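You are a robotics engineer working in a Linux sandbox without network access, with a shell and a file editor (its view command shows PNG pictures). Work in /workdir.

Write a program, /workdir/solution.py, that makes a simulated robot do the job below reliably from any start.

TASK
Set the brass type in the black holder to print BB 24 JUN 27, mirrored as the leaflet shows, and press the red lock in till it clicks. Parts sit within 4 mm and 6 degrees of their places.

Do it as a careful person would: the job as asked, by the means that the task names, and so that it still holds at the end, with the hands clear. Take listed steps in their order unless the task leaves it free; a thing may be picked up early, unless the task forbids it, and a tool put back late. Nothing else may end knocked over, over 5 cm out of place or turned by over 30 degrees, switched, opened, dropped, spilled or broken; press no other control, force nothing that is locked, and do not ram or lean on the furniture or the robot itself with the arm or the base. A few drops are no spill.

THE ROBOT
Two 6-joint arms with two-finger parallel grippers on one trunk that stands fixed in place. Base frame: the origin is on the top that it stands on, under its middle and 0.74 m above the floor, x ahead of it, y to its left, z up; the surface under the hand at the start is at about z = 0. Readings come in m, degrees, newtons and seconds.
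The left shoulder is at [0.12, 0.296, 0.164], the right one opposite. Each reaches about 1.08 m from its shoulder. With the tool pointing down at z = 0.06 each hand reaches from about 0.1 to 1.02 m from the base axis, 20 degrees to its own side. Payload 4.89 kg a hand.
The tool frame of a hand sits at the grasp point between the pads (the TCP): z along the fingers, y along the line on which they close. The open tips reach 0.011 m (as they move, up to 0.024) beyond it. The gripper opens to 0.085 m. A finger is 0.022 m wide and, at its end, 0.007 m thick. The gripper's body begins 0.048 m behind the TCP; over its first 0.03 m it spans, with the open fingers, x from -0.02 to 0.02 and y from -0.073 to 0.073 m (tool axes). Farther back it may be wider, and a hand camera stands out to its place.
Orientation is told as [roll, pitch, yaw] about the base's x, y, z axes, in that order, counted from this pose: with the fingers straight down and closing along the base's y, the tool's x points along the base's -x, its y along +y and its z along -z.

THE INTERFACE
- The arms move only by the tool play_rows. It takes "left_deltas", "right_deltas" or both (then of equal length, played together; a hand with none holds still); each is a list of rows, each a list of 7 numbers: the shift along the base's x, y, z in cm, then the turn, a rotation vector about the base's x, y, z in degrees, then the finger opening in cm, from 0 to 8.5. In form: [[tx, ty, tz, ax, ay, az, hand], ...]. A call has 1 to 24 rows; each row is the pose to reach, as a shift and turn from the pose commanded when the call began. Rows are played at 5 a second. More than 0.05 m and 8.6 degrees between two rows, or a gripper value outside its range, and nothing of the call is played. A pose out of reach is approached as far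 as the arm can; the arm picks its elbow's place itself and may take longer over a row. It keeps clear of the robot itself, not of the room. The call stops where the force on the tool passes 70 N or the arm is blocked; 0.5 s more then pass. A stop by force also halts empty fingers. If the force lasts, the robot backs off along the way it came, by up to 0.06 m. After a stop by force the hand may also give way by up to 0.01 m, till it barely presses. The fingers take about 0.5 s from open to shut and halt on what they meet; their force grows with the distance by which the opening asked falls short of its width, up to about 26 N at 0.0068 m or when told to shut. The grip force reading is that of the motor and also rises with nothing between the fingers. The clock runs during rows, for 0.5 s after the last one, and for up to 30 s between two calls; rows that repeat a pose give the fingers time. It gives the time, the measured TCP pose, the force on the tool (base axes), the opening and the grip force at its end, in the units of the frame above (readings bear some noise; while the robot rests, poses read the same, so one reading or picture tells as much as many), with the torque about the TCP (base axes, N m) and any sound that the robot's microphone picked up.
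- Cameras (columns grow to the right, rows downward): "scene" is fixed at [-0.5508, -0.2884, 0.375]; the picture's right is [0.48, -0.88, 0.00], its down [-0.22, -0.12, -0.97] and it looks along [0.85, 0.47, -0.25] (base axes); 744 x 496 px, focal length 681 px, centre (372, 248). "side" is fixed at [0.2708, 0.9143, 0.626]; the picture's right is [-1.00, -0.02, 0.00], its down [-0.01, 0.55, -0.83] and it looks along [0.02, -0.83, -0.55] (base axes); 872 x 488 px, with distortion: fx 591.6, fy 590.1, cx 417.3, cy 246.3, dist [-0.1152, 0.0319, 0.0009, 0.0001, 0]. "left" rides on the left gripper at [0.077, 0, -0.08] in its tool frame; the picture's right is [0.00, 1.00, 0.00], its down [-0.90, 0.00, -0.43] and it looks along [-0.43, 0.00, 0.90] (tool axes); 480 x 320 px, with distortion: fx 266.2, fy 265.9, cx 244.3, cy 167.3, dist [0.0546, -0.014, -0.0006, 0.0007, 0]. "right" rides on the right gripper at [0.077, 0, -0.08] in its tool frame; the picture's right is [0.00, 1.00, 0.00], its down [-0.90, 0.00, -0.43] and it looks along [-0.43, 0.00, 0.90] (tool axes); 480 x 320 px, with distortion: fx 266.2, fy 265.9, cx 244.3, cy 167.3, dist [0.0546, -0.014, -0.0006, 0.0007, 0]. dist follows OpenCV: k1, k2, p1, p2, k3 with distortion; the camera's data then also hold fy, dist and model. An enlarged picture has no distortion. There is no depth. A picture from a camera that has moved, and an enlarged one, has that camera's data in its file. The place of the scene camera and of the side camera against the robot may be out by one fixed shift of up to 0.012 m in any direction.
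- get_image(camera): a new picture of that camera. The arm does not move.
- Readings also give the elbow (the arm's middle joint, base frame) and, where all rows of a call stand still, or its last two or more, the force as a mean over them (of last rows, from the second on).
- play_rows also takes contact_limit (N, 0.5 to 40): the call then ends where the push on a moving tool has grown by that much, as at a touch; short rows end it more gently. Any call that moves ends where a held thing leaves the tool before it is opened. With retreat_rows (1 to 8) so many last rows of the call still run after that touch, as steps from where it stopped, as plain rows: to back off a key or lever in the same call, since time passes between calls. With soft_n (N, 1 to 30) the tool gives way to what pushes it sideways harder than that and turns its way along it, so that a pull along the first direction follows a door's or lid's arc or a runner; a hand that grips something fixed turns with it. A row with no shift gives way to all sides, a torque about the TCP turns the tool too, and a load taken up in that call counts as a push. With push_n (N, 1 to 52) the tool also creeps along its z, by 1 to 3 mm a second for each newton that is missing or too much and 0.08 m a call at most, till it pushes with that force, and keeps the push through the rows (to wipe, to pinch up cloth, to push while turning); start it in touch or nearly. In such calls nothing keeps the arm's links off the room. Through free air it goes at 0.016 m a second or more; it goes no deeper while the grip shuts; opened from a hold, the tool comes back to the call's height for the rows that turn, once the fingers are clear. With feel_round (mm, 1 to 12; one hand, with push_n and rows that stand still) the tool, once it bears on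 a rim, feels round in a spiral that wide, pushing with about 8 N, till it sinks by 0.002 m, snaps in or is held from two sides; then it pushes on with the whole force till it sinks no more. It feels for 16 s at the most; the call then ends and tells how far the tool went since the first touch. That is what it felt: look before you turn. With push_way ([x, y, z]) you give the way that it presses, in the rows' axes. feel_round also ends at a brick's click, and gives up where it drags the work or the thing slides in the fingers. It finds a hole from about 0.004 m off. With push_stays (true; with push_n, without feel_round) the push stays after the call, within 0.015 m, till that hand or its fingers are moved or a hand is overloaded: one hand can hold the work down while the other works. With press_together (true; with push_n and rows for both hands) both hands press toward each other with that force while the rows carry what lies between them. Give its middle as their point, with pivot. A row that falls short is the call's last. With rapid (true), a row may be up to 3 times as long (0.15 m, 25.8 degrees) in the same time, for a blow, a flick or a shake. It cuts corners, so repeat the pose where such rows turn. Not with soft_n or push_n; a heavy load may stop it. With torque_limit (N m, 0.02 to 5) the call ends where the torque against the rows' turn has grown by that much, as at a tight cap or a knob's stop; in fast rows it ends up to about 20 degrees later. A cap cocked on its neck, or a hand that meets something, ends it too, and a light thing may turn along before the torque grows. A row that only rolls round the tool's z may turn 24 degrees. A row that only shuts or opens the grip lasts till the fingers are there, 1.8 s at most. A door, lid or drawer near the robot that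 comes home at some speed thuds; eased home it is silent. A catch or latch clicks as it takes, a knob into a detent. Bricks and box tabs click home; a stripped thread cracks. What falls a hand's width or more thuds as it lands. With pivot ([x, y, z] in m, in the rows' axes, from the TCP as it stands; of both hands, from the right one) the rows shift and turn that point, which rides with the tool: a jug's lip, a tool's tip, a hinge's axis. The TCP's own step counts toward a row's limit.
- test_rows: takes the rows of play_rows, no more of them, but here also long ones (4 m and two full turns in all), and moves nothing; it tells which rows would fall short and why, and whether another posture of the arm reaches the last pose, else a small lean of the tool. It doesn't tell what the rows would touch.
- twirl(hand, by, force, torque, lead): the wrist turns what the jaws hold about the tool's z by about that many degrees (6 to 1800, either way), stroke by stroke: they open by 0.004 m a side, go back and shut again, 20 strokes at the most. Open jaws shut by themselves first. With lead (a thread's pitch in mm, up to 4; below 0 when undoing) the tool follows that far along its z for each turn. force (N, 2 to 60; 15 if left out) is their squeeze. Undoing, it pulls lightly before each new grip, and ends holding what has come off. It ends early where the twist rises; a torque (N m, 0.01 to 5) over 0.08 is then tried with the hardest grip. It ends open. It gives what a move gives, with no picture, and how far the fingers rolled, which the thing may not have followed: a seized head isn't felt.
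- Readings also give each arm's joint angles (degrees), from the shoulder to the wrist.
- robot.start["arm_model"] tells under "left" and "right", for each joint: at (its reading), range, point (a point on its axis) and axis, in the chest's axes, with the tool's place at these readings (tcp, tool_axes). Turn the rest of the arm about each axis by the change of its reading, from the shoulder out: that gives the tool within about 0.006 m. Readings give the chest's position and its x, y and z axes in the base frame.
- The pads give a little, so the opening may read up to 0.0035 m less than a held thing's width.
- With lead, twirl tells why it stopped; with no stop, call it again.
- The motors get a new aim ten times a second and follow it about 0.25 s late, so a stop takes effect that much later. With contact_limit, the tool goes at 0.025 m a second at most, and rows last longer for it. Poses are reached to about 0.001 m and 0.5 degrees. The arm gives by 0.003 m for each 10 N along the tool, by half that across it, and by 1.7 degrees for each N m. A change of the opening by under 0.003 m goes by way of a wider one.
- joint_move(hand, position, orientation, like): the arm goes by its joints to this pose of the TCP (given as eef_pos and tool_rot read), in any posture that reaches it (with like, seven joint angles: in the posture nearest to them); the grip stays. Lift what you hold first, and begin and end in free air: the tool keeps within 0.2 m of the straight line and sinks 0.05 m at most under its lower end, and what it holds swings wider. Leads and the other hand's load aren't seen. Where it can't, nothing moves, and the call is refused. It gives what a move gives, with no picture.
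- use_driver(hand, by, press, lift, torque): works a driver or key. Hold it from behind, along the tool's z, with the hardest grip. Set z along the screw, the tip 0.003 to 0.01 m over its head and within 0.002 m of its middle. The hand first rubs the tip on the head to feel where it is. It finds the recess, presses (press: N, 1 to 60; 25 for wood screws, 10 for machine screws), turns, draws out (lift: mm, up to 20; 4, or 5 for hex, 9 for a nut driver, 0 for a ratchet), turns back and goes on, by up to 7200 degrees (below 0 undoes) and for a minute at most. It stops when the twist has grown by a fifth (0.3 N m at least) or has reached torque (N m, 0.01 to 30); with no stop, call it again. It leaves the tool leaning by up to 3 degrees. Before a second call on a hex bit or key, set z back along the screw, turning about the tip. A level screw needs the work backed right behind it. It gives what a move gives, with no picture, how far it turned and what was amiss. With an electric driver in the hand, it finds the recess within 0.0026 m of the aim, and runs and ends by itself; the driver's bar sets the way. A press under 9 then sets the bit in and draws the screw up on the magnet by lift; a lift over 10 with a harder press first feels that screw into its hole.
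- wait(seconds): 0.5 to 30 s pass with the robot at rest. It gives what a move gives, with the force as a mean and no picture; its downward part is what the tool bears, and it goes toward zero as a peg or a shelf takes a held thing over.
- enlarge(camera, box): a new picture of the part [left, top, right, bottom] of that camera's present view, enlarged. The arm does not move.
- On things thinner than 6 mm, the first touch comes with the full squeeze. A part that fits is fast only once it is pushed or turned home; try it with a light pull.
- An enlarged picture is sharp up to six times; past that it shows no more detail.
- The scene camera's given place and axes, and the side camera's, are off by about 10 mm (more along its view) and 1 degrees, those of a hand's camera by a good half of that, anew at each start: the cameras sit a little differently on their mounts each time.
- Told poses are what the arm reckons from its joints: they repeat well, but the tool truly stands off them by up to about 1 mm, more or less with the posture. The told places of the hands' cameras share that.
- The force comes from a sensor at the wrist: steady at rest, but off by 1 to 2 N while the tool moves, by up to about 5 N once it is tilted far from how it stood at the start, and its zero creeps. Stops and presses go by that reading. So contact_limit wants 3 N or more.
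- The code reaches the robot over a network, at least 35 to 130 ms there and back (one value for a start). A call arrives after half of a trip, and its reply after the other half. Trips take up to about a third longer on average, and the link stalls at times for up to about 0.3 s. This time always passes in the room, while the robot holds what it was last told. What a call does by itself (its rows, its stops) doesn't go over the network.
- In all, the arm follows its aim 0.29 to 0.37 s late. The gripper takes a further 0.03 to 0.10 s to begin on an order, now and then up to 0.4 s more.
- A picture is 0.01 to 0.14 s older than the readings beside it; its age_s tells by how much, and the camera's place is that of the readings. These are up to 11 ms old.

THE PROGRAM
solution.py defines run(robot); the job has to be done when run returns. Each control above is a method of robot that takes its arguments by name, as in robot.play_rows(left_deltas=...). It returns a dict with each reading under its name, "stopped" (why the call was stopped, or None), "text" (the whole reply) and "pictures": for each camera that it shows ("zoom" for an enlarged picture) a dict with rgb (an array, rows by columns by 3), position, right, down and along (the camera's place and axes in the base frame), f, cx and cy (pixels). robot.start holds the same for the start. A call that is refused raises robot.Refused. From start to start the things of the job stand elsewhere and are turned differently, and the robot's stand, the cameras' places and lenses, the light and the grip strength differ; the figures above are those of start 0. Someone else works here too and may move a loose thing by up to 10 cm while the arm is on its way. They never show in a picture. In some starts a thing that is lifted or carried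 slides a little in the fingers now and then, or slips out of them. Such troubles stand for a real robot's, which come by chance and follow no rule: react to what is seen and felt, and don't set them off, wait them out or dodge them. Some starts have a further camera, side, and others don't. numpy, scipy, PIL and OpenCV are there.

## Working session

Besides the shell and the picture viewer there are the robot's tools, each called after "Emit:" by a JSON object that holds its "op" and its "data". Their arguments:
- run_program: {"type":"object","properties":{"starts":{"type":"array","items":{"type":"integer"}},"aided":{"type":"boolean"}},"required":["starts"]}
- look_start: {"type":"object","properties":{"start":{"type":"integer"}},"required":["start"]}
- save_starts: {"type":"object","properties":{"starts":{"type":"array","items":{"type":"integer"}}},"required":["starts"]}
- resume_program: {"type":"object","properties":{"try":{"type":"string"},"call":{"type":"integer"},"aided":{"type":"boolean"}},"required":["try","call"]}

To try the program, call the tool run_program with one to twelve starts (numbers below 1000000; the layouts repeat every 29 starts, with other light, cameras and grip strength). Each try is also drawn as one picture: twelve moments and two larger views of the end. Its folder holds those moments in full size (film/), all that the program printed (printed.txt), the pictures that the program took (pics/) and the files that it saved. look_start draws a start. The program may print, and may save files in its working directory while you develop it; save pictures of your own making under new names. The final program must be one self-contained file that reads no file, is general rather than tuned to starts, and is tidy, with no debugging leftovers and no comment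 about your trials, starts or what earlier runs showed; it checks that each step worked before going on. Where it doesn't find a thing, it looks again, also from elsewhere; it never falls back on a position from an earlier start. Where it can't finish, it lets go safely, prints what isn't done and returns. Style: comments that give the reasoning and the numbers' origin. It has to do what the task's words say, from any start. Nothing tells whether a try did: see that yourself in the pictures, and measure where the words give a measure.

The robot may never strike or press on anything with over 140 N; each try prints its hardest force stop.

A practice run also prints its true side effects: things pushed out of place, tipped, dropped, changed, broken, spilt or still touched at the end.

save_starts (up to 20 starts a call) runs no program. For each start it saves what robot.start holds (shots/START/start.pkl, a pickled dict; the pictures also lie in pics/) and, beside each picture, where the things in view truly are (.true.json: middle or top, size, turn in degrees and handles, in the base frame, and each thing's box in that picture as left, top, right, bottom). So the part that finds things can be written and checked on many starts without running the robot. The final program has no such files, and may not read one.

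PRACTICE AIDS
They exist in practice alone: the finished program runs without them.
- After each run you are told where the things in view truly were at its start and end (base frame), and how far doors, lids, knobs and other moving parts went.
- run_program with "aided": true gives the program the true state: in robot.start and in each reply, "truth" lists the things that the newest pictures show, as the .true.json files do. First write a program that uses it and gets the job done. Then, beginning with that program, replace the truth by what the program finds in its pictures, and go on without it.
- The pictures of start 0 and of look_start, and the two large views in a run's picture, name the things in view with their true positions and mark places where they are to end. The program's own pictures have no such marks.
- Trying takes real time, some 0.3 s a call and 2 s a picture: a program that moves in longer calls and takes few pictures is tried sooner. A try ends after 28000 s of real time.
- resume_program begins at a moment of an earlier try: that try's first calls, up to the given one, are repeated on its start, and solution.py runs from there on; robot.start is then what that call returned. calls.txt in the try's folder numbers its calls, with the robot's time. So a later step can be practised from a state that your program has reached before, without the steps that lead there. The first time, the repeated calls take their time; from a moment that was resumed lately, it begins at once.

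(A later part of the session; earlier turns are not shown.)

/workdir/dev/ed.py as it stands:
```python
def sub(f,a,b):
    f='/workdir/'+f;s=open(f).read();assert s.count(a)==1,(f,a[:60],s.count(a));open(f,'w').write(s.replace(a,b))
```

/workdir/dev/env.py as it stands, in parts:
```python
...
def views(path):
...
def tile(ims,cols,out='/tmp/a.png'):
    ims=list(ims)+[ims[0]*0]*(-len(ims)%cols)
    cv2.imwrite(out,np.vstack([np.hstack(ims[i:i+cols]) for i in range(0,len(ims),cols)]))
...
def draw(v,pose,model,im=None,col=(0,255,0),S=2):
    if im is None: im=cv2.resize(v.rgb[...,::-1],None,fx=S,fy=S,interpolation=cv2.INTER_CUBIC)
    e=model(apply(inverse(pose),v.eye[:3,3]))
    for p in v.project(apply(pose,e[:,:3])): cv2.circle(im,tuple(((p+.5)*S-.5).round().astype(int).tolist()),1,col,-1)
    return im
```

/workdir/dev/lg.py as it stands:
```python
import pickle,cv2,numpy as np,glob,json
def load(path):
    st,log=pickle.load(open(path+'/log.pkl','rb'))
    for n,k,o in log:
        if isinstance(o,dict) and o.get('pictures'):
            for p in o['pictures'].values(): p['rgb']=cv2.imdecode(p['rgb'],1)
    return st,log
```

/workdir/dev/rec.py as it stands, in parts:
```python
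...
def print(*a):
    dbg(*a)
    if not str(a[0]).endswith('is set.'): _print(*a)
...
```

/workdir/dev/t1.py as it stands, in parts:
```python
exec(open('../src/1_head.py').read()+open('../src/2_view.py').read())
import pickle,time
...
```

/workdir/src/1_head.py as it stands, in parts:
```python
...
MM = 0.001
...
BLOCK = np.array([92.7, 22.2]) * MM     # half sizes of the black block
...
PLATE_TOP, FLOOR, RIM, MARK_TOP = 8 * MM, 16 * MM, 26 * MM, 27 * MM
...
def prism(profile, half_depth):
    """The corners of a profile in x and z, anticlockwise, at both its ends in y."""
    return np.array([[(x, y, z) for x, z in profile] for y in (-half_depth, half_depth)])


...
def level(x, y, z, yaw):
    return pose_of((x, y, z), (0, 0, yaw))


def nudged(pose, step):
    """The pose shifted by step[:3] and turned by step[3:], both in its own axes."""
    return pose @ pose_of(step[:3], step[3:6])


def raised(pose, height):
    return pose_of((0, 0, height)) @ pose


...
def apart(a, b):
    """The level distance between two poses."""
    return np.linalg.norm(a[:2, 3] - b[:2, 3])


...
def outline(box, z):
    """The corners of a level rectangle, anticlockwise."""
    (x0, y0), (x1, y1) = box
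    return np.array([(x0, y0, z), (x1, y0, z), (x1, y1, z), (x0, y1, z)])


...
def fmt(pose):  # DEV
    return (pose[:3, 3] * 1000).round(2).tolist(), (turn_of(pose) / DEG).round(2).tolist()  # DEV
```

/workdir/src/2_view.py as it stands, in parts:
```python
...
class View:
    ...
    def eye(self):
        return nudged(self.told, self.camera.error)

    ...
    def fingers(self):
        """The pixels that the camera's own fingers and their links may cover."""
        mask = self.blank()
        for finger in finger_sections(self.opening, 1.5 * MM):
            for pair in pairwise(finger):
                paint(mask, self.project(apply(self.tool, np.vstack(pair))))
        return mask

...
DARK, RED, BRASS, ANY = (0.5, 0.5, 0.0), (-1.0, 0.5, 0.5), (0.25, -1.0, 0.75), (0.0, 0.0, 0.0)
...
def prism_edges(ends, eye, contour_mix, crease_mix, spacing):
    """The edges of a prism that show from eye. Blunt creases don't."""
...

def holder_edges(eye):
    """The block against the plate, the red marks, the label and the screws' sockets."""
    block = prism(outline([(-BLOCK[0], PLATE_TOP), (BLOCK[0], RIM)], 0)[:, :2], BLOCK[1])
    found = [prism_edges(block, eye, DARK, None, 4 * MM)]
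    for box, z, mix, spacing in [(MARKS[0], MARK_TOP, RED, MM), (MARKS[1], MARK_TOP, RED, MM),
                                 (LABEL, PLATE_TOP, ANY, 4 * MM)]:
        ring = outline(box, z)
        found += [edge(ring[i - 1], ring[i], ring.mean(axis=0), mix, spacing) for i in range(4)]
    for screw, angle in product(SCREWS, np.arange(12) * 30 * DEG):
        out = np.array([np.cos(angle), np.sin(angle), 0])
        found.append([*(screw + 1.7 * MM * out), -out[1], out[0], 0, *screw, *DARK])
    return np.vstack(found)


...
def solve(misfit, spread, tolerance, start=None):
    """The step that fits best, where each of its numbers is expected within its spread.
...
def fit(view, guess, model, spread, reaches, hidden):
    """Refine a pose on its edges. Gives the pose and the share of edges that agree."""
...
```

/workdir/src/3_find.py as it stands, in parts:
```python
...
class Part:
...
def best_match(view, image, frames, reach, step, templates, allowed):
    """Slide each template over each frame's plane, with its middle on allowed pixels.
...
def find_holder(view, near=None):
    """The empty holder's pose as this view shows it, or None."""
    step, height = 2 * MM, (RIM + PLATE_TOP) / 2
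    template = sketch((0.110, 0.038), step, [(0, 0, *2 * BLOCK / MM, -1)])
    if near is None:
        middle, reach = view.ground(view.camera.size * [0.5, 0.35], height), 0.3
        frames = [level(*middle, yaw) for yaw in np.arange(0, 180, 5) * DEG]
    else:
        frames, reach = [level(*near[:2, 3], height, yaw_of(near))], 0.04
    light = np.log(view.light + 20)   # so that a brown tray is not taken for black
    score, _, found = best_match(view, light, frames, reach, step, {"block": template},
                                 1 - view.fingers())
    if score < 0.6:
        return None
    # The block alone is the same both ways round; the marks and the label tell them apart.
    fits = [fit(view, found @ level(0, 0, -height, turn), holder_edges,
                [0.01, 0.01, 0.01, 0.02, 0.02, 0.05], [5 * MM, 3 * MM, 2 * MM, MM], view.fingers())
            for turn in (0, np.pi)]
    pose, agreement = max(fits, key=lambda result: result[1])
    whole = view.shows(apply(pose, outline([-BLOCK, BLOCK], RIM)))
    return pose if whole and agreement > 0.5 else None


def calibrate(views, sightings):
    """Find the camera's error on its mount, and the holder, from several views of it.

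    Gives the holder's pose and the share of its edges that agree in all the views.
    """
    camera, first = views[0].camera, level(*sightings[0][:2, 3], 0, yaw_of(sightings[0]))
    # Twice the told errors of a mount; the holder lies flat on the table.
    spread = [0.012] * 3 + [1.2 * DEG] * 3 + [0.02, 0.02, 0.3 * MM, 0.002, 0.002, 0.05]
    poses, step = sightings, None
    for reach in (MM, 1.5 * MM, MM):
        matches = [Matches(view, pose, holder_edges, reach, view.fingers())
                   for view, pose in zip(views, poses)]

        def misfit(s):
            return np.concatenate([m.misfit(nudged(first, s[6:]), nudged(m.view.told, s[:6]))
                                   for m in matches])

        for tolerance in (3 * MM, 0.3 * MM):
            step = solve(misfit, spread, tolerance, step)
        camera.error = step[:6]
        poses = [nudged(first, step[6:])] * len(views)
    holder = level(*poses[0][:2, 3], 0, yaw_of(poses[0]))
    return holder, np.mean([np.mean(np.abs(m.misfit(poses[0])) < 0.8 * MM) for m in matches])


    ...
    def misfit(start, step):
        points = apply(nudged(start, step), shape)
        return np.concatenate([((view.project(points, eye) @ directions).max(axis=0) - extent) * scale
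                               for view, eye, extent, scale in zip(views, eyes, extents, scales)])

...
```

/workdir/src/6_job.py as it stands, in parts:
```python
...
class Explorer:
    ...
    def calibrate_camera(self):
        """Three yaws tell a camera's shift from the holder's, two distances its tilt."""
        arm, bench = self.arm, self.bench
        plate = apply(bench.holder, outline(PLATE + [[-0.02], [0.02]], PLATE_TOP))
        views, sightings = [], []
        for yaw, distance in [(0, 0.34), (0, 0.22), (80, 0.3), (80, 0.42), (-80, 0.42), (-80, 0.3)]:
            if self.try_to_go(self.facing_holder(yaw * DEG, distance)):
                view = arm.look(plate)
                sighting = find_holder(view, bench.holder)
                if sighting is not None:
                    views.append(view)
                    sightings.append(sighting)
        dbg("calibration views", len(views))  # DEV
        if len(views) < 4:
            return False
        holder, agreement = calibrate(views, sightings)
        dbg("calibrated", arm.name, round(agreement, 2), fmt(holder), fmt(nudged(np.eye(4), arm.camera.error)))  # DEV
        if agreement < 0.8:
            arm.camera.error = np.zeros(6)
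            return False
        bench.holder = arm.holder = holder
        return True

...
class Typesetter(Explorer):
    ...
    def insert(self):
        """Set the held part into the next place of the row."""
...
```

View /tmp/a.png

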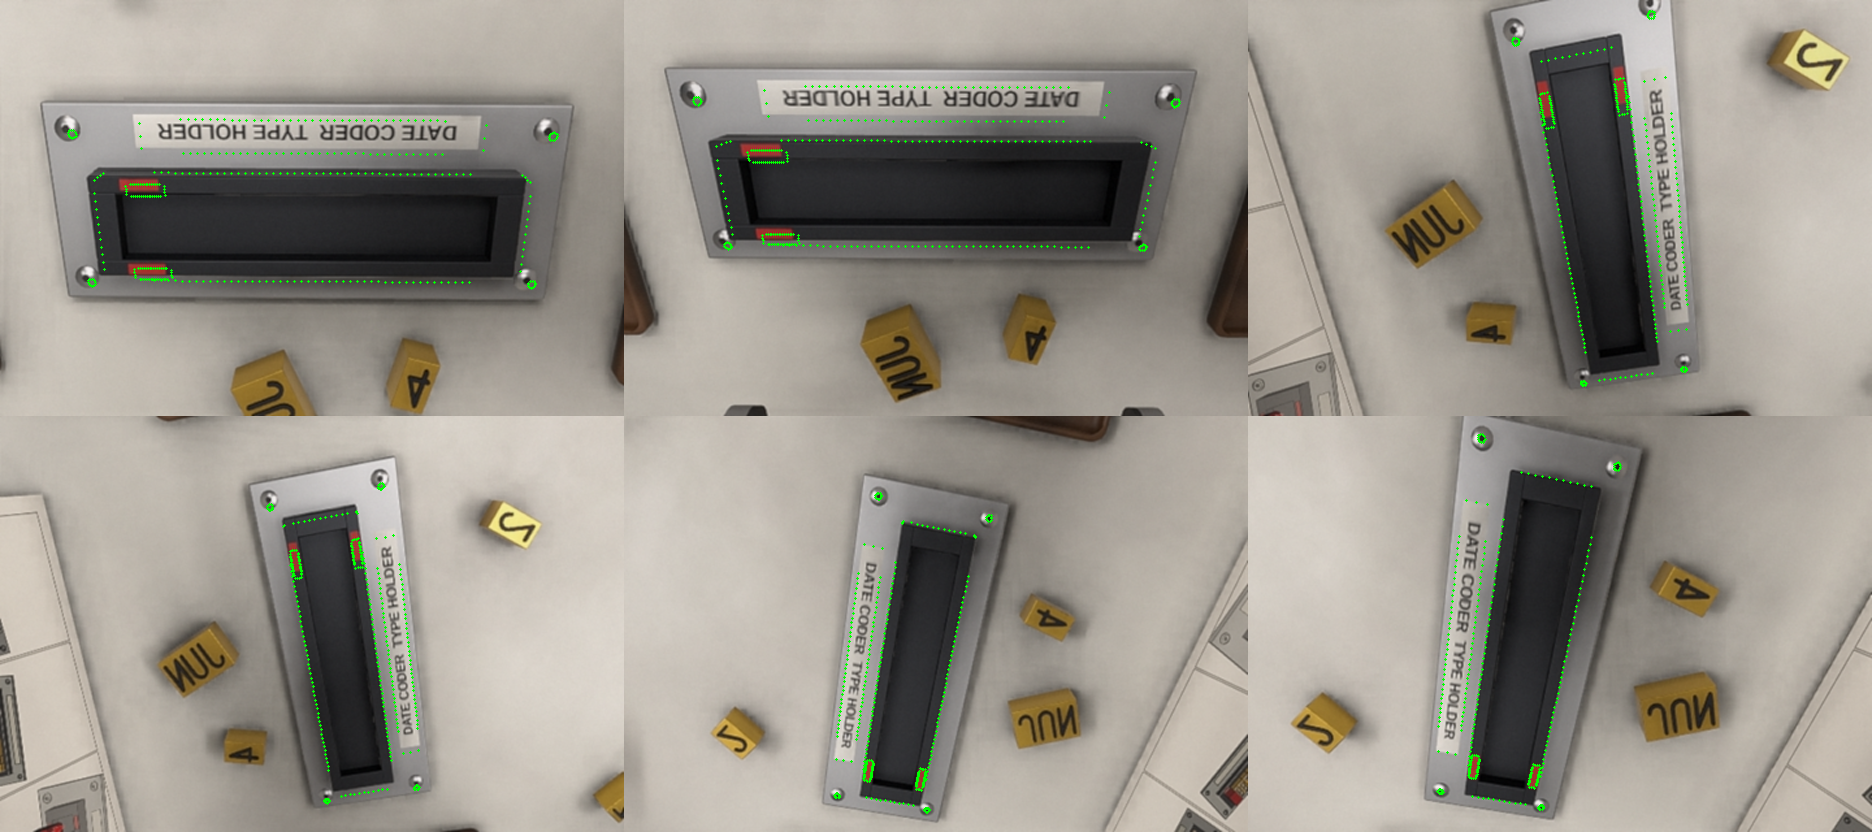

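```bash
cd /workdir; python3 - <<'E'
import sys;sys.path.insert(0,'dev')
from ed import sub
F='src/3_find.py'
sub(F,'''        for tolerance in (3 * MM, 0.3 * MM):
            step = solve(misfit, spread, tolerance, step)
''','''        # At first whole views miss by centimetres, and must not be taken for stray edges.
        for tolerance in np.array([30, 3, 1, 0.3] if step is None else [0.3]) * MM:
            step = solve(misfit, spread, tolerance, step)
''')
sub(F,'''    return holder, np.mean([np.mean(np.abs(m.misfit(poses[0])) < 0.8 * MM) for m in matches])
''','''    return holder, min(np.sum(np.abs(m.misfit(poses[0])) < MM) / m.sought for m in matches)
''')
sub(F,"the share of its edges that agree in all the views.","the share of its edges that agree in the worst view.")
E
cd dev; cat > c12.py <<'E'
import env
from env import *
for path in sorted(glob.glob('/workdir/runs/02[35]_start*'))+sorted(glob.glob('/workdir/runs/015_start*')):
  run=path.split('/')[-1]
  V=views(path)
  for hand in('right','left'):
    end=[int(re.match(r'\[(\d+)',l)[1]) for l in open(f'{path}/dev.txt') if 'calibrated '+hand in l]
    if not end:continue
    W=[v for v in V if v.hand==hand and v.call<=end[0]]
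    h0=find_holder(W[1]);vs=W[2:]
    keep=[];f0=env.fit
    def spy(*a): r=f0(*a);keep.append(round(r[1],2));return r
    env.fit=spy
    S=[find_holder(v,h0) for v in vs];env.fit=f0
    vs,S=zip(*[(v,s) for v,s in zip(vs,S) if s is not None])
    h,a=calibrate(vs,S);print(run,hand,len(vs),round(a,2),fmt(h)[0][:2],fmt(h)[1][2],fmt(nudged(np.eye(4),vs[0].camera.error)),np.reshape(keep,(-1,2)).max(1).tolist(),np.reshape(keep,(-1,2)).min(1).max())
E
timeout 560 python3 c12.py
```

```text
023_start0 right 6 0.98 [324.11, -0.36] -89.85 ([0.29, 4.41, -8.81], [0.34, -0.06, 0.49]) [0.99, 0.99, 0.66, 0.99, 0.99, 0.75] 0.53
023_start0 left 6 0.93 [324.59, -0.25] -89.84 ([-5.5, -2.89, 0.14], [0.32, 0.19, -0.08]) [0.95, 0.99, 0.63, 0.91, 0.95, 0.92] 0.56
023_start1 right 6 0.96 [274.9, -49.08] -89.88 ([3.38, -0.3, -11.19], [0.18, -0.54, 0.43]) [1.0, 1.0, 0.73, 1.0, 0.98, 0.96] 0.61
023_start1 left 6 0.95 [273.76, -49.02] -90.08 ([-2.19, 2.92, 5.31], [-0.18, -0.71, -0.3]) [0.99, 0.98, 0.52, 0.77, 0.95, 0.93] 0.55
023_start3 right 6 0.97 [325.66, 99.45] -90.0 ([-7.06, -1.89, -7.29], [-0.34, -0.47, -0.51]) [1.0, 0.99, 0.67, 0.98, 0.98, 0.98] 0.53
023_start3 left 6 0.98 [325.45, 99.42] -90.33 ([-1.55, 2.38, -15.1], [-0.35, 0.64, 0.5]) [1.0, 0.89, 0.77, 1.0, 0.96, 0.68] 0.54
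023_start5 right 6 0.95 [324.55, 50.18] -89.81 ([2.5, -3.04, 0.11], [0.0, 0.13, 0.19]) [0.99, 0.99, 0.99, 1.0, 0.97, 0.7] 0.55
023_start5 left 6 0.98 [326.51, 48.64] -90.08 ([2.28, -3.07, 2.79], [-0.06, -0.23, -0.42]) [0.99, 0.52, 0.8, 1.0, 0.98, 0.99] 0.55
025_start10 right 6 0.98 [324.47, -100.37] -89.61 ([-1.28, -0.89, 5.49], [-1.09, 0.1, -0.34]) [1.0, 1.0, 0.68, 0.98, 0.99, 0.7] 0.55
025_start10 left 6 0.98 [324.92, -101.23] -90.42 ([-7.14, -1.43, -4.45], [-0.18, -0.2, 0.16]) [1.0, 1.0, 0.66, 0.99, 0.98, 0.98] 0.57
025_start11 right 6 0.83 [324.54, 100.62] -89.88 ([2.83, -5.35, 7.32], [-0.06, -0.06, 0.48]) [1.0, 0.61, 0.76, 0.98, 0.95, 0.72] 0.55
025_start11 left 6 0.95 [323.7, 100.66] -90.68 ([3.43, -2.7, -2.2], [0.34, -0.44, 1.03]) [0.99, 0.99, 0.68, 0.8, 0.94, 0.94] 0.59
025_start2 right 6 0.95 [324.34, 99.02] -89.58 ([0.69, -0.37, -2.41], [0.2, 0.84, 0.02]) [1.0, 1.0, 0.97, 0.97, 0.97, 0.68] 0.55
025_start2 left 5 0.98 [325.84, 99.26] -90.15 ([10.37, -4.5, 2.37], [0.22, -0.4, 0.99]) [0.99, 0.48, 0.67, 1.0, 0.98, 0.98] 0.55
025_start4 right 6 0.96 [325.52, -49.27] -90.31 ([2.48, 3.46, -2.63], [-0.39, -0.06, 0.57]) [1.0, 1.0, 0.66, 0.97, 0.98, 0.67] 0.58
025_start4 left 6 0.92 [324.45, -49.76] -90.22 ([1.53, -4.52, 4.99], [0.06, -0.36, 0.7]) [0.99, 0.73, 0.64, 0.77, 0.94, 0.9] 0.57
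025_start6 right 6 0.98 [325.0, -100.56] -90.55 ([1.58, -4.35, 6.7], [0.16, -0.06, 0.72]) [0.99, 0.99, 0.99, 0.99, 0.99, 0.97] 0.56
025_start6 left 6 0.97 [325.79, -100.87] -90.44 ([3.56, -1.91, -7.68], [0.11, -0.61, 0.64]) [0.99, 0.99, 0.96, 0.98, 0.97, 0.96] 0.56
025_start7 right 6 0.95 [325.62, 0.06] -89.9 ([-7.64, -1.24, -2.32], [0.29, -0.15, -0.38]) [1.0, 1.0, 0.65, 0.97, 0.97, 0.96] 0.53
025_start7 left 6 0.95 [324.26, 0.86] -90.01 ([-1.01, 1.01, 8.74], [-0.32, -0.05, -0.45]) [1.0, 0.55, 0.63, 0.98, 0.97, 0.95] 0.55
025_start8 right 6 0.99 [325.13, 101.11] -90.09 ([0.8, 1.43, 7.38], [-0.4, -0.69, 0.25]) [1.0, 1.0, 0.7, 1.0, 1.0, 0.99] 0.56
025_start8 left 5 0.36 [323.7, 102.96] -90.05 ([-2.47, -13.82, 8.67], [0.35, -0.07, -0.29]) [0.45, 0.53, 0.61, 0.7, 0.96, 0.97] 0.49
025_start9 right 6 0.97 [274.88, 1.16] -90.03 ([-3.05, 0.81, -0.71], [-0.06, -0.01, -0.49]) [0.99, 1.0, 0.68, 0.97, 0.97, 0.98] 0.56
025_start9 left 5 0.75 [273.93, 2.44] -88.99 ([-5.22, 5.56, -1.31], [-0.33, 0.11, -1.75]) [1.0, 0.99, 0.5, 0.98, 0.96, 0.96] 0.58
015_start1 right 6 0.98 [274.85, -49.07] -90.03 ([2.62, -0.91, -11.19], [0.09, -0.45, 0.62]) [1.0, 1.0, 0.73, 0.99, 0.98, 0.97] 0.6
015_start1 left 6 0.92 [273.84, -48.82] -89.36 ([-2.3, 2.21, 5.19], [-0.34, -0.57, -1.02]) [0.98, 0.99, 0.53, 0.92, 0.94, 0.93] 0.55
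015_start2 right 6 0.96 [324.42, 98.99] -89.98 ([1.08, -0.14, -2.36], [0.22, 0.7, 0.41]) [1.0, 1.0, 0.97, 0.96, 0.97, 0.69] 0.55
015_start2 left 5 0.98 [325.85, 99.06] -90.04 ([10.11, -4.03, 2.44], [0.29, -0.33, 0.9]) [1.0, 0.49, 0.67, 1.0, 0.99, 0.69] 0.55
015_start3 right 6 0.97 [325.6, 99.47] -90.02 ([-7.24, -2.18, -7.4], [-0.4, -0.44, -0.48]) [1.0, 0.99, 0.64, 0.98, 0.98, 0.99] 0.59
015_start3 left 6 0.98 [325.41, 99.46] -90.1 ([-1.05, 2.11, -15.18], [-0.4, 0.6, 0.25]) [1.0, 0.8, 0.99, 0.99, 0.96, 0.65] 0.54
015_start4 right 6 0.96 [325.56, -49.23] -89.59 ([2.06, 3.15, -2.94], [-0.48, 0.15, -0.11]) [1.0, 1.0, 0.73, 0.97, 0.96, 0.66] 0.56
015_start4 left 6 0.92 [324.45, -49.63] -90.41 ([2.12, -4.07, 5.19], [0.15, -0.46, 0.85]) [0.99, 0.52, 0.64, 0.77, 0.94, 0.89] 0.51
015_start5 right 6 0.96 [324.57, 50.2] -89.85 ([2.89, -2.48, 0.31], [0.11, 0.05, 0.2]) [0.99, 0.99, 0.99, 1.0, 0.97, 0.68] 0.55
015_start5 left 6 0.97 [326.4, 48.62] -90.21 ([2.45, -2.67, 2.95], [0.03, -0.27, -0.3]) [0.99, 0.54, 0.95, 1.0, 0.98, 0.99] 0.55
015_start6 right 6 0.99 [324.97, -100.5] -90.46 ([1.29, -4.55, 6.65], [0.12, 0.0, 0.65]) [0.99, 0.63, 1.0, 0.99, 0.98, 0.7] 0.52
015_start6 left 6 0.96 [325.96, -100.95] -90.17 ([2.74, -1.52, -7.76], [0.14, -0.45, 0.43]) [0.99, 0.99, 0.95, 0.98, 0.97, 0.95] 0.56
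```

```bash
cd /workdir; python3 - <<'E'
import sys;sys.path.insert(0,'dev')
from ed import sub
F='src/2_view.py'
sub(F,'''def holder_edges(eye):
    """The block against the plate, the red marks, the label and the screws' sockets."""
    block = prism(outline([(-BLOCK[0], PLATE_TOP), (BLOCK[0], RIM)], 0)[:, :2], BLOCK[1])
    found = [prism_edges(block, eye, DARK, None, 4 * MM)]
''','''def block_edges(eye):
    """The holder's black block against its grey plate."""
    profile = outline([(-BLOCK[0], PLATE_TOP), (BLOCK[0], RIM)], 0)[:, :2]
    return prism_edges(prism(profile, BLOCK[1]), eye, DARK, None, 3 * MM)


def holder_edges(eye):
    """The block, the red marks, the label and the screws' sockets."""
    found = [block_edges(eye)]
''')
F='src/3_find.py'
sub(F,'''    # The block alone is the same both ways round; the marks and the label tell them apart.
    fits = [fit(view, found @ level(0, 0, -height, turn), holder_edges,
                [0.01, 0.01, 0.01, 0.02, 0.02, 0.05], [5 * MM, 3 * MM, 2 * MM, MM], view.fingers())
            for turn in (0, np.pi)]
''','''    spread = [0.015, 0.015, 0.015, 0.02, 0.02, 0.05]
    block, _ = fit(view, raised(found, -height), block_edges, spread,
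                   [20 * MM, 10 * MM, 4 * MM], view.fingers())
    # The block is the same both ways round; the wrong way, only half of the holder's edges fit.
    fits = [fit(view, block @ level(0, 0, 0, turn), holder_edges, spread,
                [3 * MM, 2 * MM, MM], view.fingers()) for turn in (0, np.pi)]
''')
sub(F,"return pose if whole and agreement > 0.5 else None","return pose if whole and agreement > 0.72 else None")
sub('dev/c12.py',"np.reshape(keep,(-1,2)).max(1).tolist(),np.reshape(keep,(-1,2)).min(1).max()","np.reshape(keep,(-1,3))[:,1:].max(1).tolist(),np.reshape(keep,(-1,3))[:,1:].min(1).max()")
sub('dev/c12.py',"""    h0=find_holder(W[1]);vs=W[2:]
    keep=[];f0=env.fit
    def spy(*a): r=f0(*a);keep.append(round(r[1],2));return r
    env.fit=spy
""","""    keep=[];f0=env.fit
    def spy(*a): r=f0(*a);keep.append(round(r[1],2));return r
    env.fit=spy
    h0=find_holder(W[1]);vs=W[2:]
    if h0 is None:print(run,hand,'NO OVERVIEW',keep);env.fit=f0;continue
""")
sub('dev/c12.py',"+sorted(glob.glob('/workdir/runs/015_start*'))","")
E
cd dev; timeout 560 python3 c12.py
```

```text
023_start0 right 6 0.98 [324.1, -0.36] -89.85 ([0.3, 4.43, -8.84], [0.34, -0.06, 0.49]) [0.86, 0.99, 1.0, 0.99, 0.99, 0.99, 0.83] 0.6
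023_start0 left 6 0.94 [324.57, -0.24] -89.85 ([-5.5, -2.85, 0.01], [0.32, 0.18, -0.06]) [0.73, 0.95, 0.98, 0.94, 0.94, 0.95, 0.91] 0.6
023_start1 right 6 0.97 [274.89, -49.08] -89.88 ([3.38, -0.28, -11.21], [0.18, -0.54, 0.44]) [0.73, 1.0, 1.0, 0.99, 1.0, 0.98, 0.97] 0.65
023_start1 left NO OVERVIEW [np.float64(1.0), np.float64(0.57), np.float64(0.72)]
023_start3 right 6 0.97 [325.66, 99.44] -89.95 ([-7.08, -1.85, -7.34], [-0.33, -0.46, -0.56]) [0.88, 1.0, 0.99, 0.97, 0.98, 0.98, 0.99] 0.63
023_start3 left 6 0.98 [325.44, 99.41] -90.33 ([-1.54, 2.41, -15.15], [-0.35, 0.64, 0.5]) [0.92, 0.99, 1.0, 0.99, 1.0, 0.97, 0.99] 0.6
023_start5 right 6 0.96 [324.55, 50.18] -89.82 ([2.5, -3.02, 0.02], [-0.0, 0.12, 0.2]) [0.84, 0.99, 0.99, 0.99, 0.99, 0.97, 0.96] 0.59
023_start5 left 6 0.98 [326.5, 48.63] -90.1 ([2.3, -3.04, 2.74], [-0.06, -0.24, -0.4]) [0.93, 0.99, 0.99, 0.98, 1.0, 0.98, 0.99] 0.61
025_start10 right 6 0.98 [324.47, -100.37] -89.57 ([-1.3, -0.86, 5.41], [-1.09, 0.11, -0.38]) [0.94, 1.0, 1.0, 0.99, 0.98, 0.99, 0.99] 0.64
025_start10 left 5 0.98 [324.91, -101.21] -90.46 ([-7.01, -1.35, -4.73], [-0.18, -0.23, 0.2]) [0.93, 1.0, 1.0, 0.51, 0.99, 0.98, 0.98] 0.61
025_start11 right 6 0.83 [324.53, 100.63] -89.91 ([2.83, -5.34, 7.29], [-0.06, -0.07, 0.51]) [0.86, 1.0, 1.0, 0.97, 0.98, 0.95, 0.97] 0.62
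025_start11 left 6 0.96 [323.69, 100.66] -90.69 ([3.39, -2.68, -2.28], [0.34, -0.43, 1.05]) [0.88, 0.99, 0.99, 0.99, 0.99, 0.94, 0.94] 0.64
025_start2 right 6 0.96 [324.33, 99.01] -89.55 ([0.69, -0.34, -2.48], [0.2, 0.85, -0.0]) [0.9, 1.0, 1.0, 0.96, 0.98, 0.97, 0.95] 0.6
025_start2 left 6 0.96 [325.78, 99.28] -89.78 ([10.12, -5.01, 2.19], [0.14, -0.31, 0.64]) [0.92, 0.99, 0.99, 1.0, 1.0, 0.99, 0.99] 0.61
025_start4 right 6 0.97 [325.53, -49.27] -90.31 ([2.49, 3.49, -2.68], [-0.38, -0.06, 0.58]) [0.79, 1.0, 1.0, 0.97, 0.98, 0.98, 0.95] 0.62
025_start4 left 6 0.93 [324.45, -49.76] -90.24 ([1.53, -4.49, 4.89], [0.06, -0.36, 0.72]) [0.78, 0.99, 1.0, 0.95, 0.95, 0.94, 0.91] 0.62
025_start6 right 6 0.98 [325.0, -100.56] -90.57 ([1.58, -4.33, 6.67], [0.16, -0.06, 0.74]) [0.91, 0.99, 0.99, 0.99, 0.99, 0.99, 0.97] 0.61
025_start6 left 6 0.97 [325.79, -100.87] -90.45 ([3.58, -1.88, -7.75], [0.11, -0.62, 0.65]) [0.85, 0.99, 0.99, 0.97, 0.98, 0.97, 0.95] 0.6
025_start7 right 6 0.95 [325.6, 0.06] -89.94 ([-7.65, -1.22, -2.39], [0.29, -0.15, -0.33]) [0.78, 1.0, 1.0, 0.95, 0.97, 0.97, 0.97] 0.58
025_start7 left 6 0.96 [324.26, 0.85] -90.07 ([-1.02, 1.04, 8.66], [-0.32, -0.06, -0.39]) [0.82, 0.99, 1.0, 0.96, 0.98, 0.98, 0.95] 0.63
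025_start8 right 6 0.99 [325.13, 101.11] -90.13 ([0.8, 1.46, 7.36], [-0.4, -0.7, 0.29]) [0.93, 1.0, 1.0, 0.73, 1.0, 1.0, 0.99] 0.67
025_start8 left 5 0.97 [324.09, 100.31] -90.32 ([-2.29, -10.19, 9.41], [0.53, -0.14, -0.01]) [0.92, 0.99, 0.99, 0.67, 1.0, 0.96, 0.97] 0.59
025_start9 right 6 0.97 [274.88, 1.16] -90.01 ([-3.05, 0.83, -0.78], [-0.06, -0.01, -0.51]) [0.74, 0.99, 0.99, 0.96, 0.98, 0.98, 0.97] 0.6
025_start9 left 5 0.76 [273.95, 2.46] -88.8 ([-5.21, 5.59, -1.42], [-0.33, 0.14, -1.93]) [0.76, 0.99, 0.99, 0.7, 0.98, 0.96, 0.95] 0.62
```

```bash
cd /workdir/dev; cat > c13.py <<'E'
import env
from env import *
ims=[]
for run,hand,i in [('025_start10','left',2),('025_start8','left',2),('025_start9','left',2),('025_start8','right',2),('023_start1','left',-1),('023_start0','left',-1)]:
    V=views('/workdir/runs/'+run)
    W=[v for v in V if v.hand==hand]
    keep=[];f0=env.fit
    def spy(*a): r=f0(*a);keep.append((a[1],)+r);return r
    env.fit=spy
    h0=find_holder(W[1])
    if i>=0:keep.clear();find_holder(W[2+i],h0)
    env.fit=f0;v=W[2+i]
    print(run,[(fmt(k[1]),round(k[2],2)) for k in keep],fmt(keep[0][0]))
    im=draw(v,keep[0][0],block_edges,S=1.3,col=(255,0,0));im=draw(v,max(keep[1:],key=lambda k:k[2])[1],holder_edges,im,S=1.3);ims.append(im)
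tile(ims,3)
E
python3 c13.py
```

```text
025_start10 [(([321.77, -93.0, 70.06], [-0.1, -0.22, -90.25]), np.float64(0.85)), (([320.99, -93.12, 71.2], [-1.82, 0.86, -90.35]), np.float64(0.5)), (([322.13, -93.11, 70.45], [-1.06, -0.4, 89.68]), np.float64(0.51))] ([321.31, -87.65, 0.0], [-0.0, -0.0, -90.3])
025_start8 [(([322.42, 118.65, 11.35], [-0.52, -0.52, -90.2]), np.float64(0.84)), (([322.3, 118.82, 13.33], [-0.66, -0.23, -90.2]), np.float64(0.67)), (([321.2, 118.83, 12.9], [1.96, 2.57, 89.74]), np.float64(0.51))] ([323.48, 124.08, 0.0], [-0.0, -0.0, -90.2])
025_start9 [(([267.35, 7.61, -4.8], [0.22, 0.59, -90.57]), np.float64(0.99)), (([267.02, 7.59, -4.68], [-0.39, 1.37, -90.61]), np.float64(0.7)), (([266.13, 7.94, -6.76], [4.57, 1.19, 89.73]), np.float64(0.57))] ([270.18, 16.18, 0.0], [-0.0, -0.0, -90.8])
025_start8 [(([321.83, 106.12, 3.85], [-0.16, -0.31, -89.64]), np.float64(0.89)), (([321.46, 106.16, 4.58], [-0.73, 0.31, -89.57]), np.float64(0.73)), (([320.71, 106.54, 2.0], [3.66, 2.14, 90.41]), np.float64(0.57))] ([322.55, 111.59, 0.0], [0.0, 0.0, -89.83])
023_start1 [(([268.62, -41.24, 1.57], [-0.24, -0.19, 89.75]), np.float64(1.0)), (([268.45, -41.09, 2.36], [0.22, -0.66, 89.84]), np.float64(0.57)), (([268.71, -41.19, 2.35], [0.74, -0.51, -90.18]), np.float64(0.72))] ([268.85, -42.29, 0.0], [0.0, 0.0, 90.0])
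023_start0 [(([330.92, 4.48, -1.69], [-0.46, -0.43, 89.9]), np.float64(1.0)), (([331.14, 5.02, -3.62], [-0.14, 0.01, 89.76]), np.float64(0.5)), (([331.05, 4.29, -0.57], [0.3, -1.71, -90.14]), np.float64(0.73))] ([332.81, 5.52, 0.0], [0.0, 0.0, 90.0])
```

View /tmp/a.png

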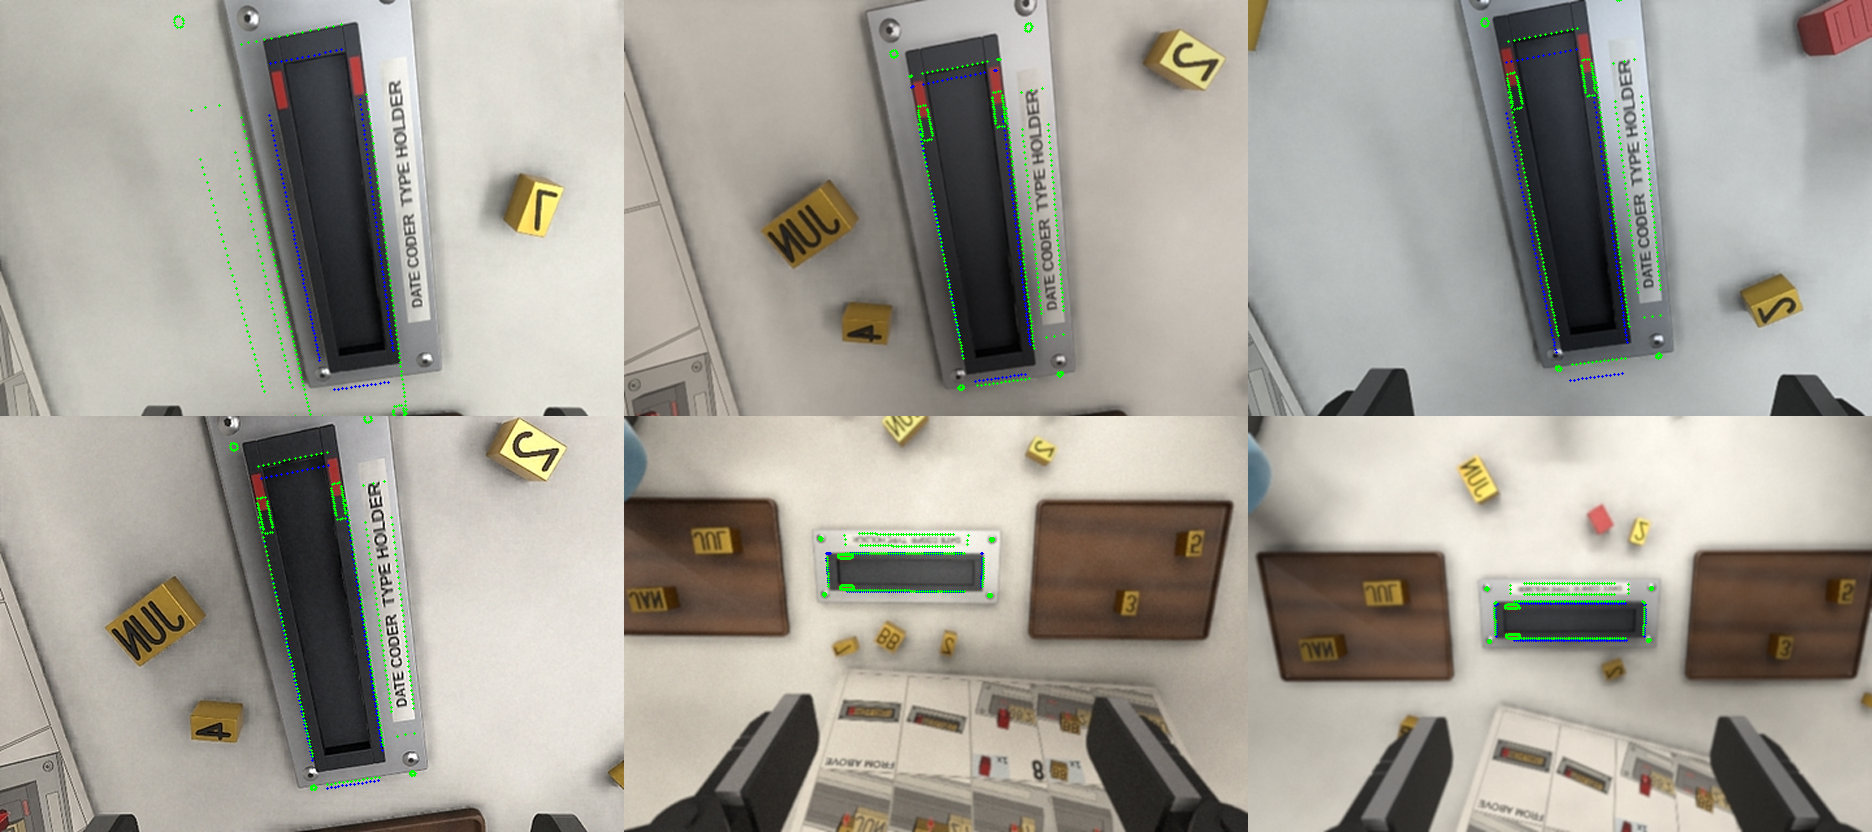

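```bash
cd /workdir; python3 - <<'E'
import sys;sys.path.insert(0,'dev')
from ed import sub
F='src/3_find.py'
sub(F,'''    light = np.log(view.light + 20)   # so that a brown tray is not taken for black
    score, _, found = best_match(view, light, frames, reach, step, {"block": template},
                                 1 - view.fingers())
''','''    # In logarithms a brown tray is not taken for black. What is off the picture counts as grey.
    light = np.log(view.light + 20)
    score, _, found = best_match(view, light - np.median(light), frames, reach, step,
                                 {"block": template}, 1 - view.fingers())
''')
sub(F,"[20 * MM, 10 * MM, 4 * MM]","[10 * MM, 7 * MM, 4 * MM]")
sub(F,"return pose if whole and agreement > 0.72 else None","return pose if whole and agreement > (0.6 if near is None else 0.8) else None")
sub(F,"the wrong way, only half of the holder's edges fit.","the wrong way, only 0.6 of the edges fit.")
sub('src/6_job.py',"(80, 0.3), (80, 0.42), (-80, 0.42), (-80, 0.3)]","(80, 0.32), (80, 0.43), (-80, 0.43), (-80, 0.32)]")
E
cd dev; timeout 560 python3 c12.py
```

```text
023_start0 right 5 0.98 [324.11, -0.37] -89.83 ([0.34, 4.15, -8.71], [0.3, -0.06, 0.46]) [0.86, 0.99, 0.59, 0.99, 0.99, 0.99, 0.98] 0.6
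023_start0 left 5 0.94 [324.4, -0.27] -90.23 ([-6.26, -3.0, -0.1], [0.32, 0.24, 0.32]) [0.74, 0.95, 0.98, 0.72, 0.94, 0.95, 0.91] 0.6
023_start1 right 6 0.97 [274.89, -49.08] -89.88 ([3.38, -0.28, -11.21], [0.18, -0.54, 0.44]) [0.73, 1.0, 1.0, 0.99, 1.0, 0.98, 0.97] 0.65
023_start1 left 5 0.95 [273.65, -49.12] -90.06 ([-2.78, 2.88, 5.07], [-0.18, -0.63, -0.3]) [0.72, 0.98, 0.98, 0.97, 0.97, 0.95, 0.94] 0.62
023_start3 right 6 0.97 [325.66, 99.44] -89.95 ([-7.08, -1.85, -7.34], [-0.33, -0.46, -0.56]) [0.88, 1.0, 0.99, 0.97, 0.98, 0.98, 0.99] 0.63
023_start3 left 5 0.99 [325.42, 99.39] -90.08 ([-1.69, 2.89, -15.27], [-0.27, 0.7, 0.27]) [0.92, 0.99, 0.56, 0.99, 1.0, 0.97, 0.99] 0.6
023_start5 right 6 0.96 [324.55, 50.18] -89.82 ([2.5, -3.02, 0.02], [-0.0, 0.13, 0.2]) [0.84, 0.99, 0.99, 0.99, 0.99, 0.97, 0.96] 0.59
023_start5 left 5 0.98 [326.53, 48.63] -89.98 ([2.52, -2.99, 2.69], [-0.05, -0.25, -0.52]) [0.93, 0.99, 0.99, 0.72, 1.0, 0.98, 0.99] 0.61
025_start10 right 6 0.98 [324.47, -100.37] -89.57 ([-1.3, -0.86, 5.42], [-1.09, 0.11, -0.38]) [0.94, 1.0, 1.0, 0.99, 0.98, 0.99, 0.99] 0.64
025_start10 left 6 0.98 [324.92, -101.25] -90.4 ([-7.14, -1.4, -4.56], [-0.18, -0.2, 0.14]) [0.93, 1.0, 1.0, 0.99, 0.99, 0.98, 0.98] 0.61
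025_start11 right 4 0.79 [324.29, 100.73] -89.97 ([2.79, -5.42, 7.04], [-0.04, -0.07, 0.56]) [0.86, 1.0, 1.0, 0.69, 0.98, 0.95, 0.69] 0.62
025_start11 left 6 0.96 [323.69, 100.66] -90.69 ([3.39, -2.68, -2.28], [0.34, -0.43, 1.05]) [0.88, 0.99, 0.99, 0.99, 0.99, 0.94, 0.94] 0.64
025_start2 right 6 0.96 [324.33, 99.01] -89.55 ([0.69, -0.34, -2.48], [0.2, 0.85, -0.0]) [0.9, 1.0, 1.0, 0.96, 0.98, 0.97, 0.95] 0.6
025_start2 left 5 0.98 [325.72, 99.26] -89.89 ([9.76, -5.05, 2.19], [0.15, -0.28, 0.78]) [0.92, 0.99, 0.99, 0.7, 1.0, 0.99, 0.99] 0.61
025_start4 right 6 0.97 [325.53, -49.27] -90.31 ([2.49, 3.49, -2.68], [-0.38, -0.06, 0.58]) [0.79, 1.0, 1.0, 0.97, 0.98, 0.98, 0.95] 0.62
025_start4 left 5 0.93 [324.45, -49.73] -90.42 ([1.53, -4.47, 4.83], [0.06, -0.39, 0.91]) [0.78, 0.99, 1.0, 0.67, 0.95, 0.94, 0.91] 0.62
025_start6 right 5 0.99 [324.96, -100.5] -90.73 ([1.84, -4.37, 6.71], [0.16, -0.12, 0.89]) [0.91, 0.99, 0.99, 0.99, 0.99, 0.99, 0.68] 0.61
025_start6 left 6 0.97 [325.79, -100.87] -90.45 ([3.58, -1.88, -7.75], [0.11, -0.62, 0.65]) [0.85, 0.99, 0.99, 0.97, 0.98, 0.97, 0.95] 0.6
025_start7 right 6 0.95 [325.6, 0.06] -89.94 ([-7.65, -1.22, -2.39], [0.29, -0.15, -0.33]) [0.78, 1.0, 1.0, 0.95, 0.97, 0.97, 0.97] 0.58
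025_start7 left 5 0.98 [324.2, 0.76] -90.15 ([-1.45, 0.98, 8.69], [-0.32, -0.02, -0.3]) [0.82, 0.99, 1.0, 0.68, 0.98, 0.98, 0.95] 0.63
025_start8 right 5 1.0 [325.1, 101.11] -90.29 ([0.85, 1.45, 7.3], [-0.4, -0.73, 0.45]) [0.93, 1.0, 1.0, 1.0, 1.0, 1.0, 0.71] 0.67
025_start8 left 4 0.97 [324.06, 100.21] -90.16 ([-2.57, -9.14, 9.49], [0.71, -0.08, -0.15]) [0.92, 0.99, 0.56, 0.67, 0.81, 0.96, 0.97] 0.55
025_start9 right 6 0.97 [274.88, 1.16] -90.01 ([-3.05, 0.83, -0.78], [-0.06, -0.01, -0.51]) [0.74, 0.99, 0.99, 0.96, 0.98, 0.98, 0.97] 0.6
025_start9 left 5 0.76 [273.95, 2.46] -88.8 ([-5.21, 5.59, -1.42], [-0.33, 0.14, -1.93]) [0.76, 0.99, 0.99, 0.97, 0.98, 0.96, 0.95] 0.62
```

```bash
cd /workdir/dev; cat > c13.py <<'E'
import env
from env import *
ims=[]
for run,hand,i in [('023_start0','right',1),('023_start0','left',2),('025_start11','right',2),('025_start11','right',5),('025_start8','left',1),('025_start9','left',2)]:
    V=views('/workdir/runs/'+run)
    W=[v for v in V if v.hand==hand]
    keep=[];f0=env.fit
    def spy(*a): r=f0(*a);keep.append((a[1],)+r);return r
    env.fit=spy
    h0=find_holder(W[1])
    if i>=0:keep.clear();find_holder(W[2+i],h0)
    env.fit=f0;v=W[2+i]
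    print(run,[(fmt(k[1]),round(k[2],2)) for k in keep],fmt(keep[0][0]))
    im=draw(v,keep[0][0],block_edges,S=1.3,col=(255,0,0));im=draw(v,keep[0][1],block_edges,im,S=1.3);ims.append(im)
tile(ims,3)
E
python3 c13.py >/dev/null
```

```text
(no output)
```

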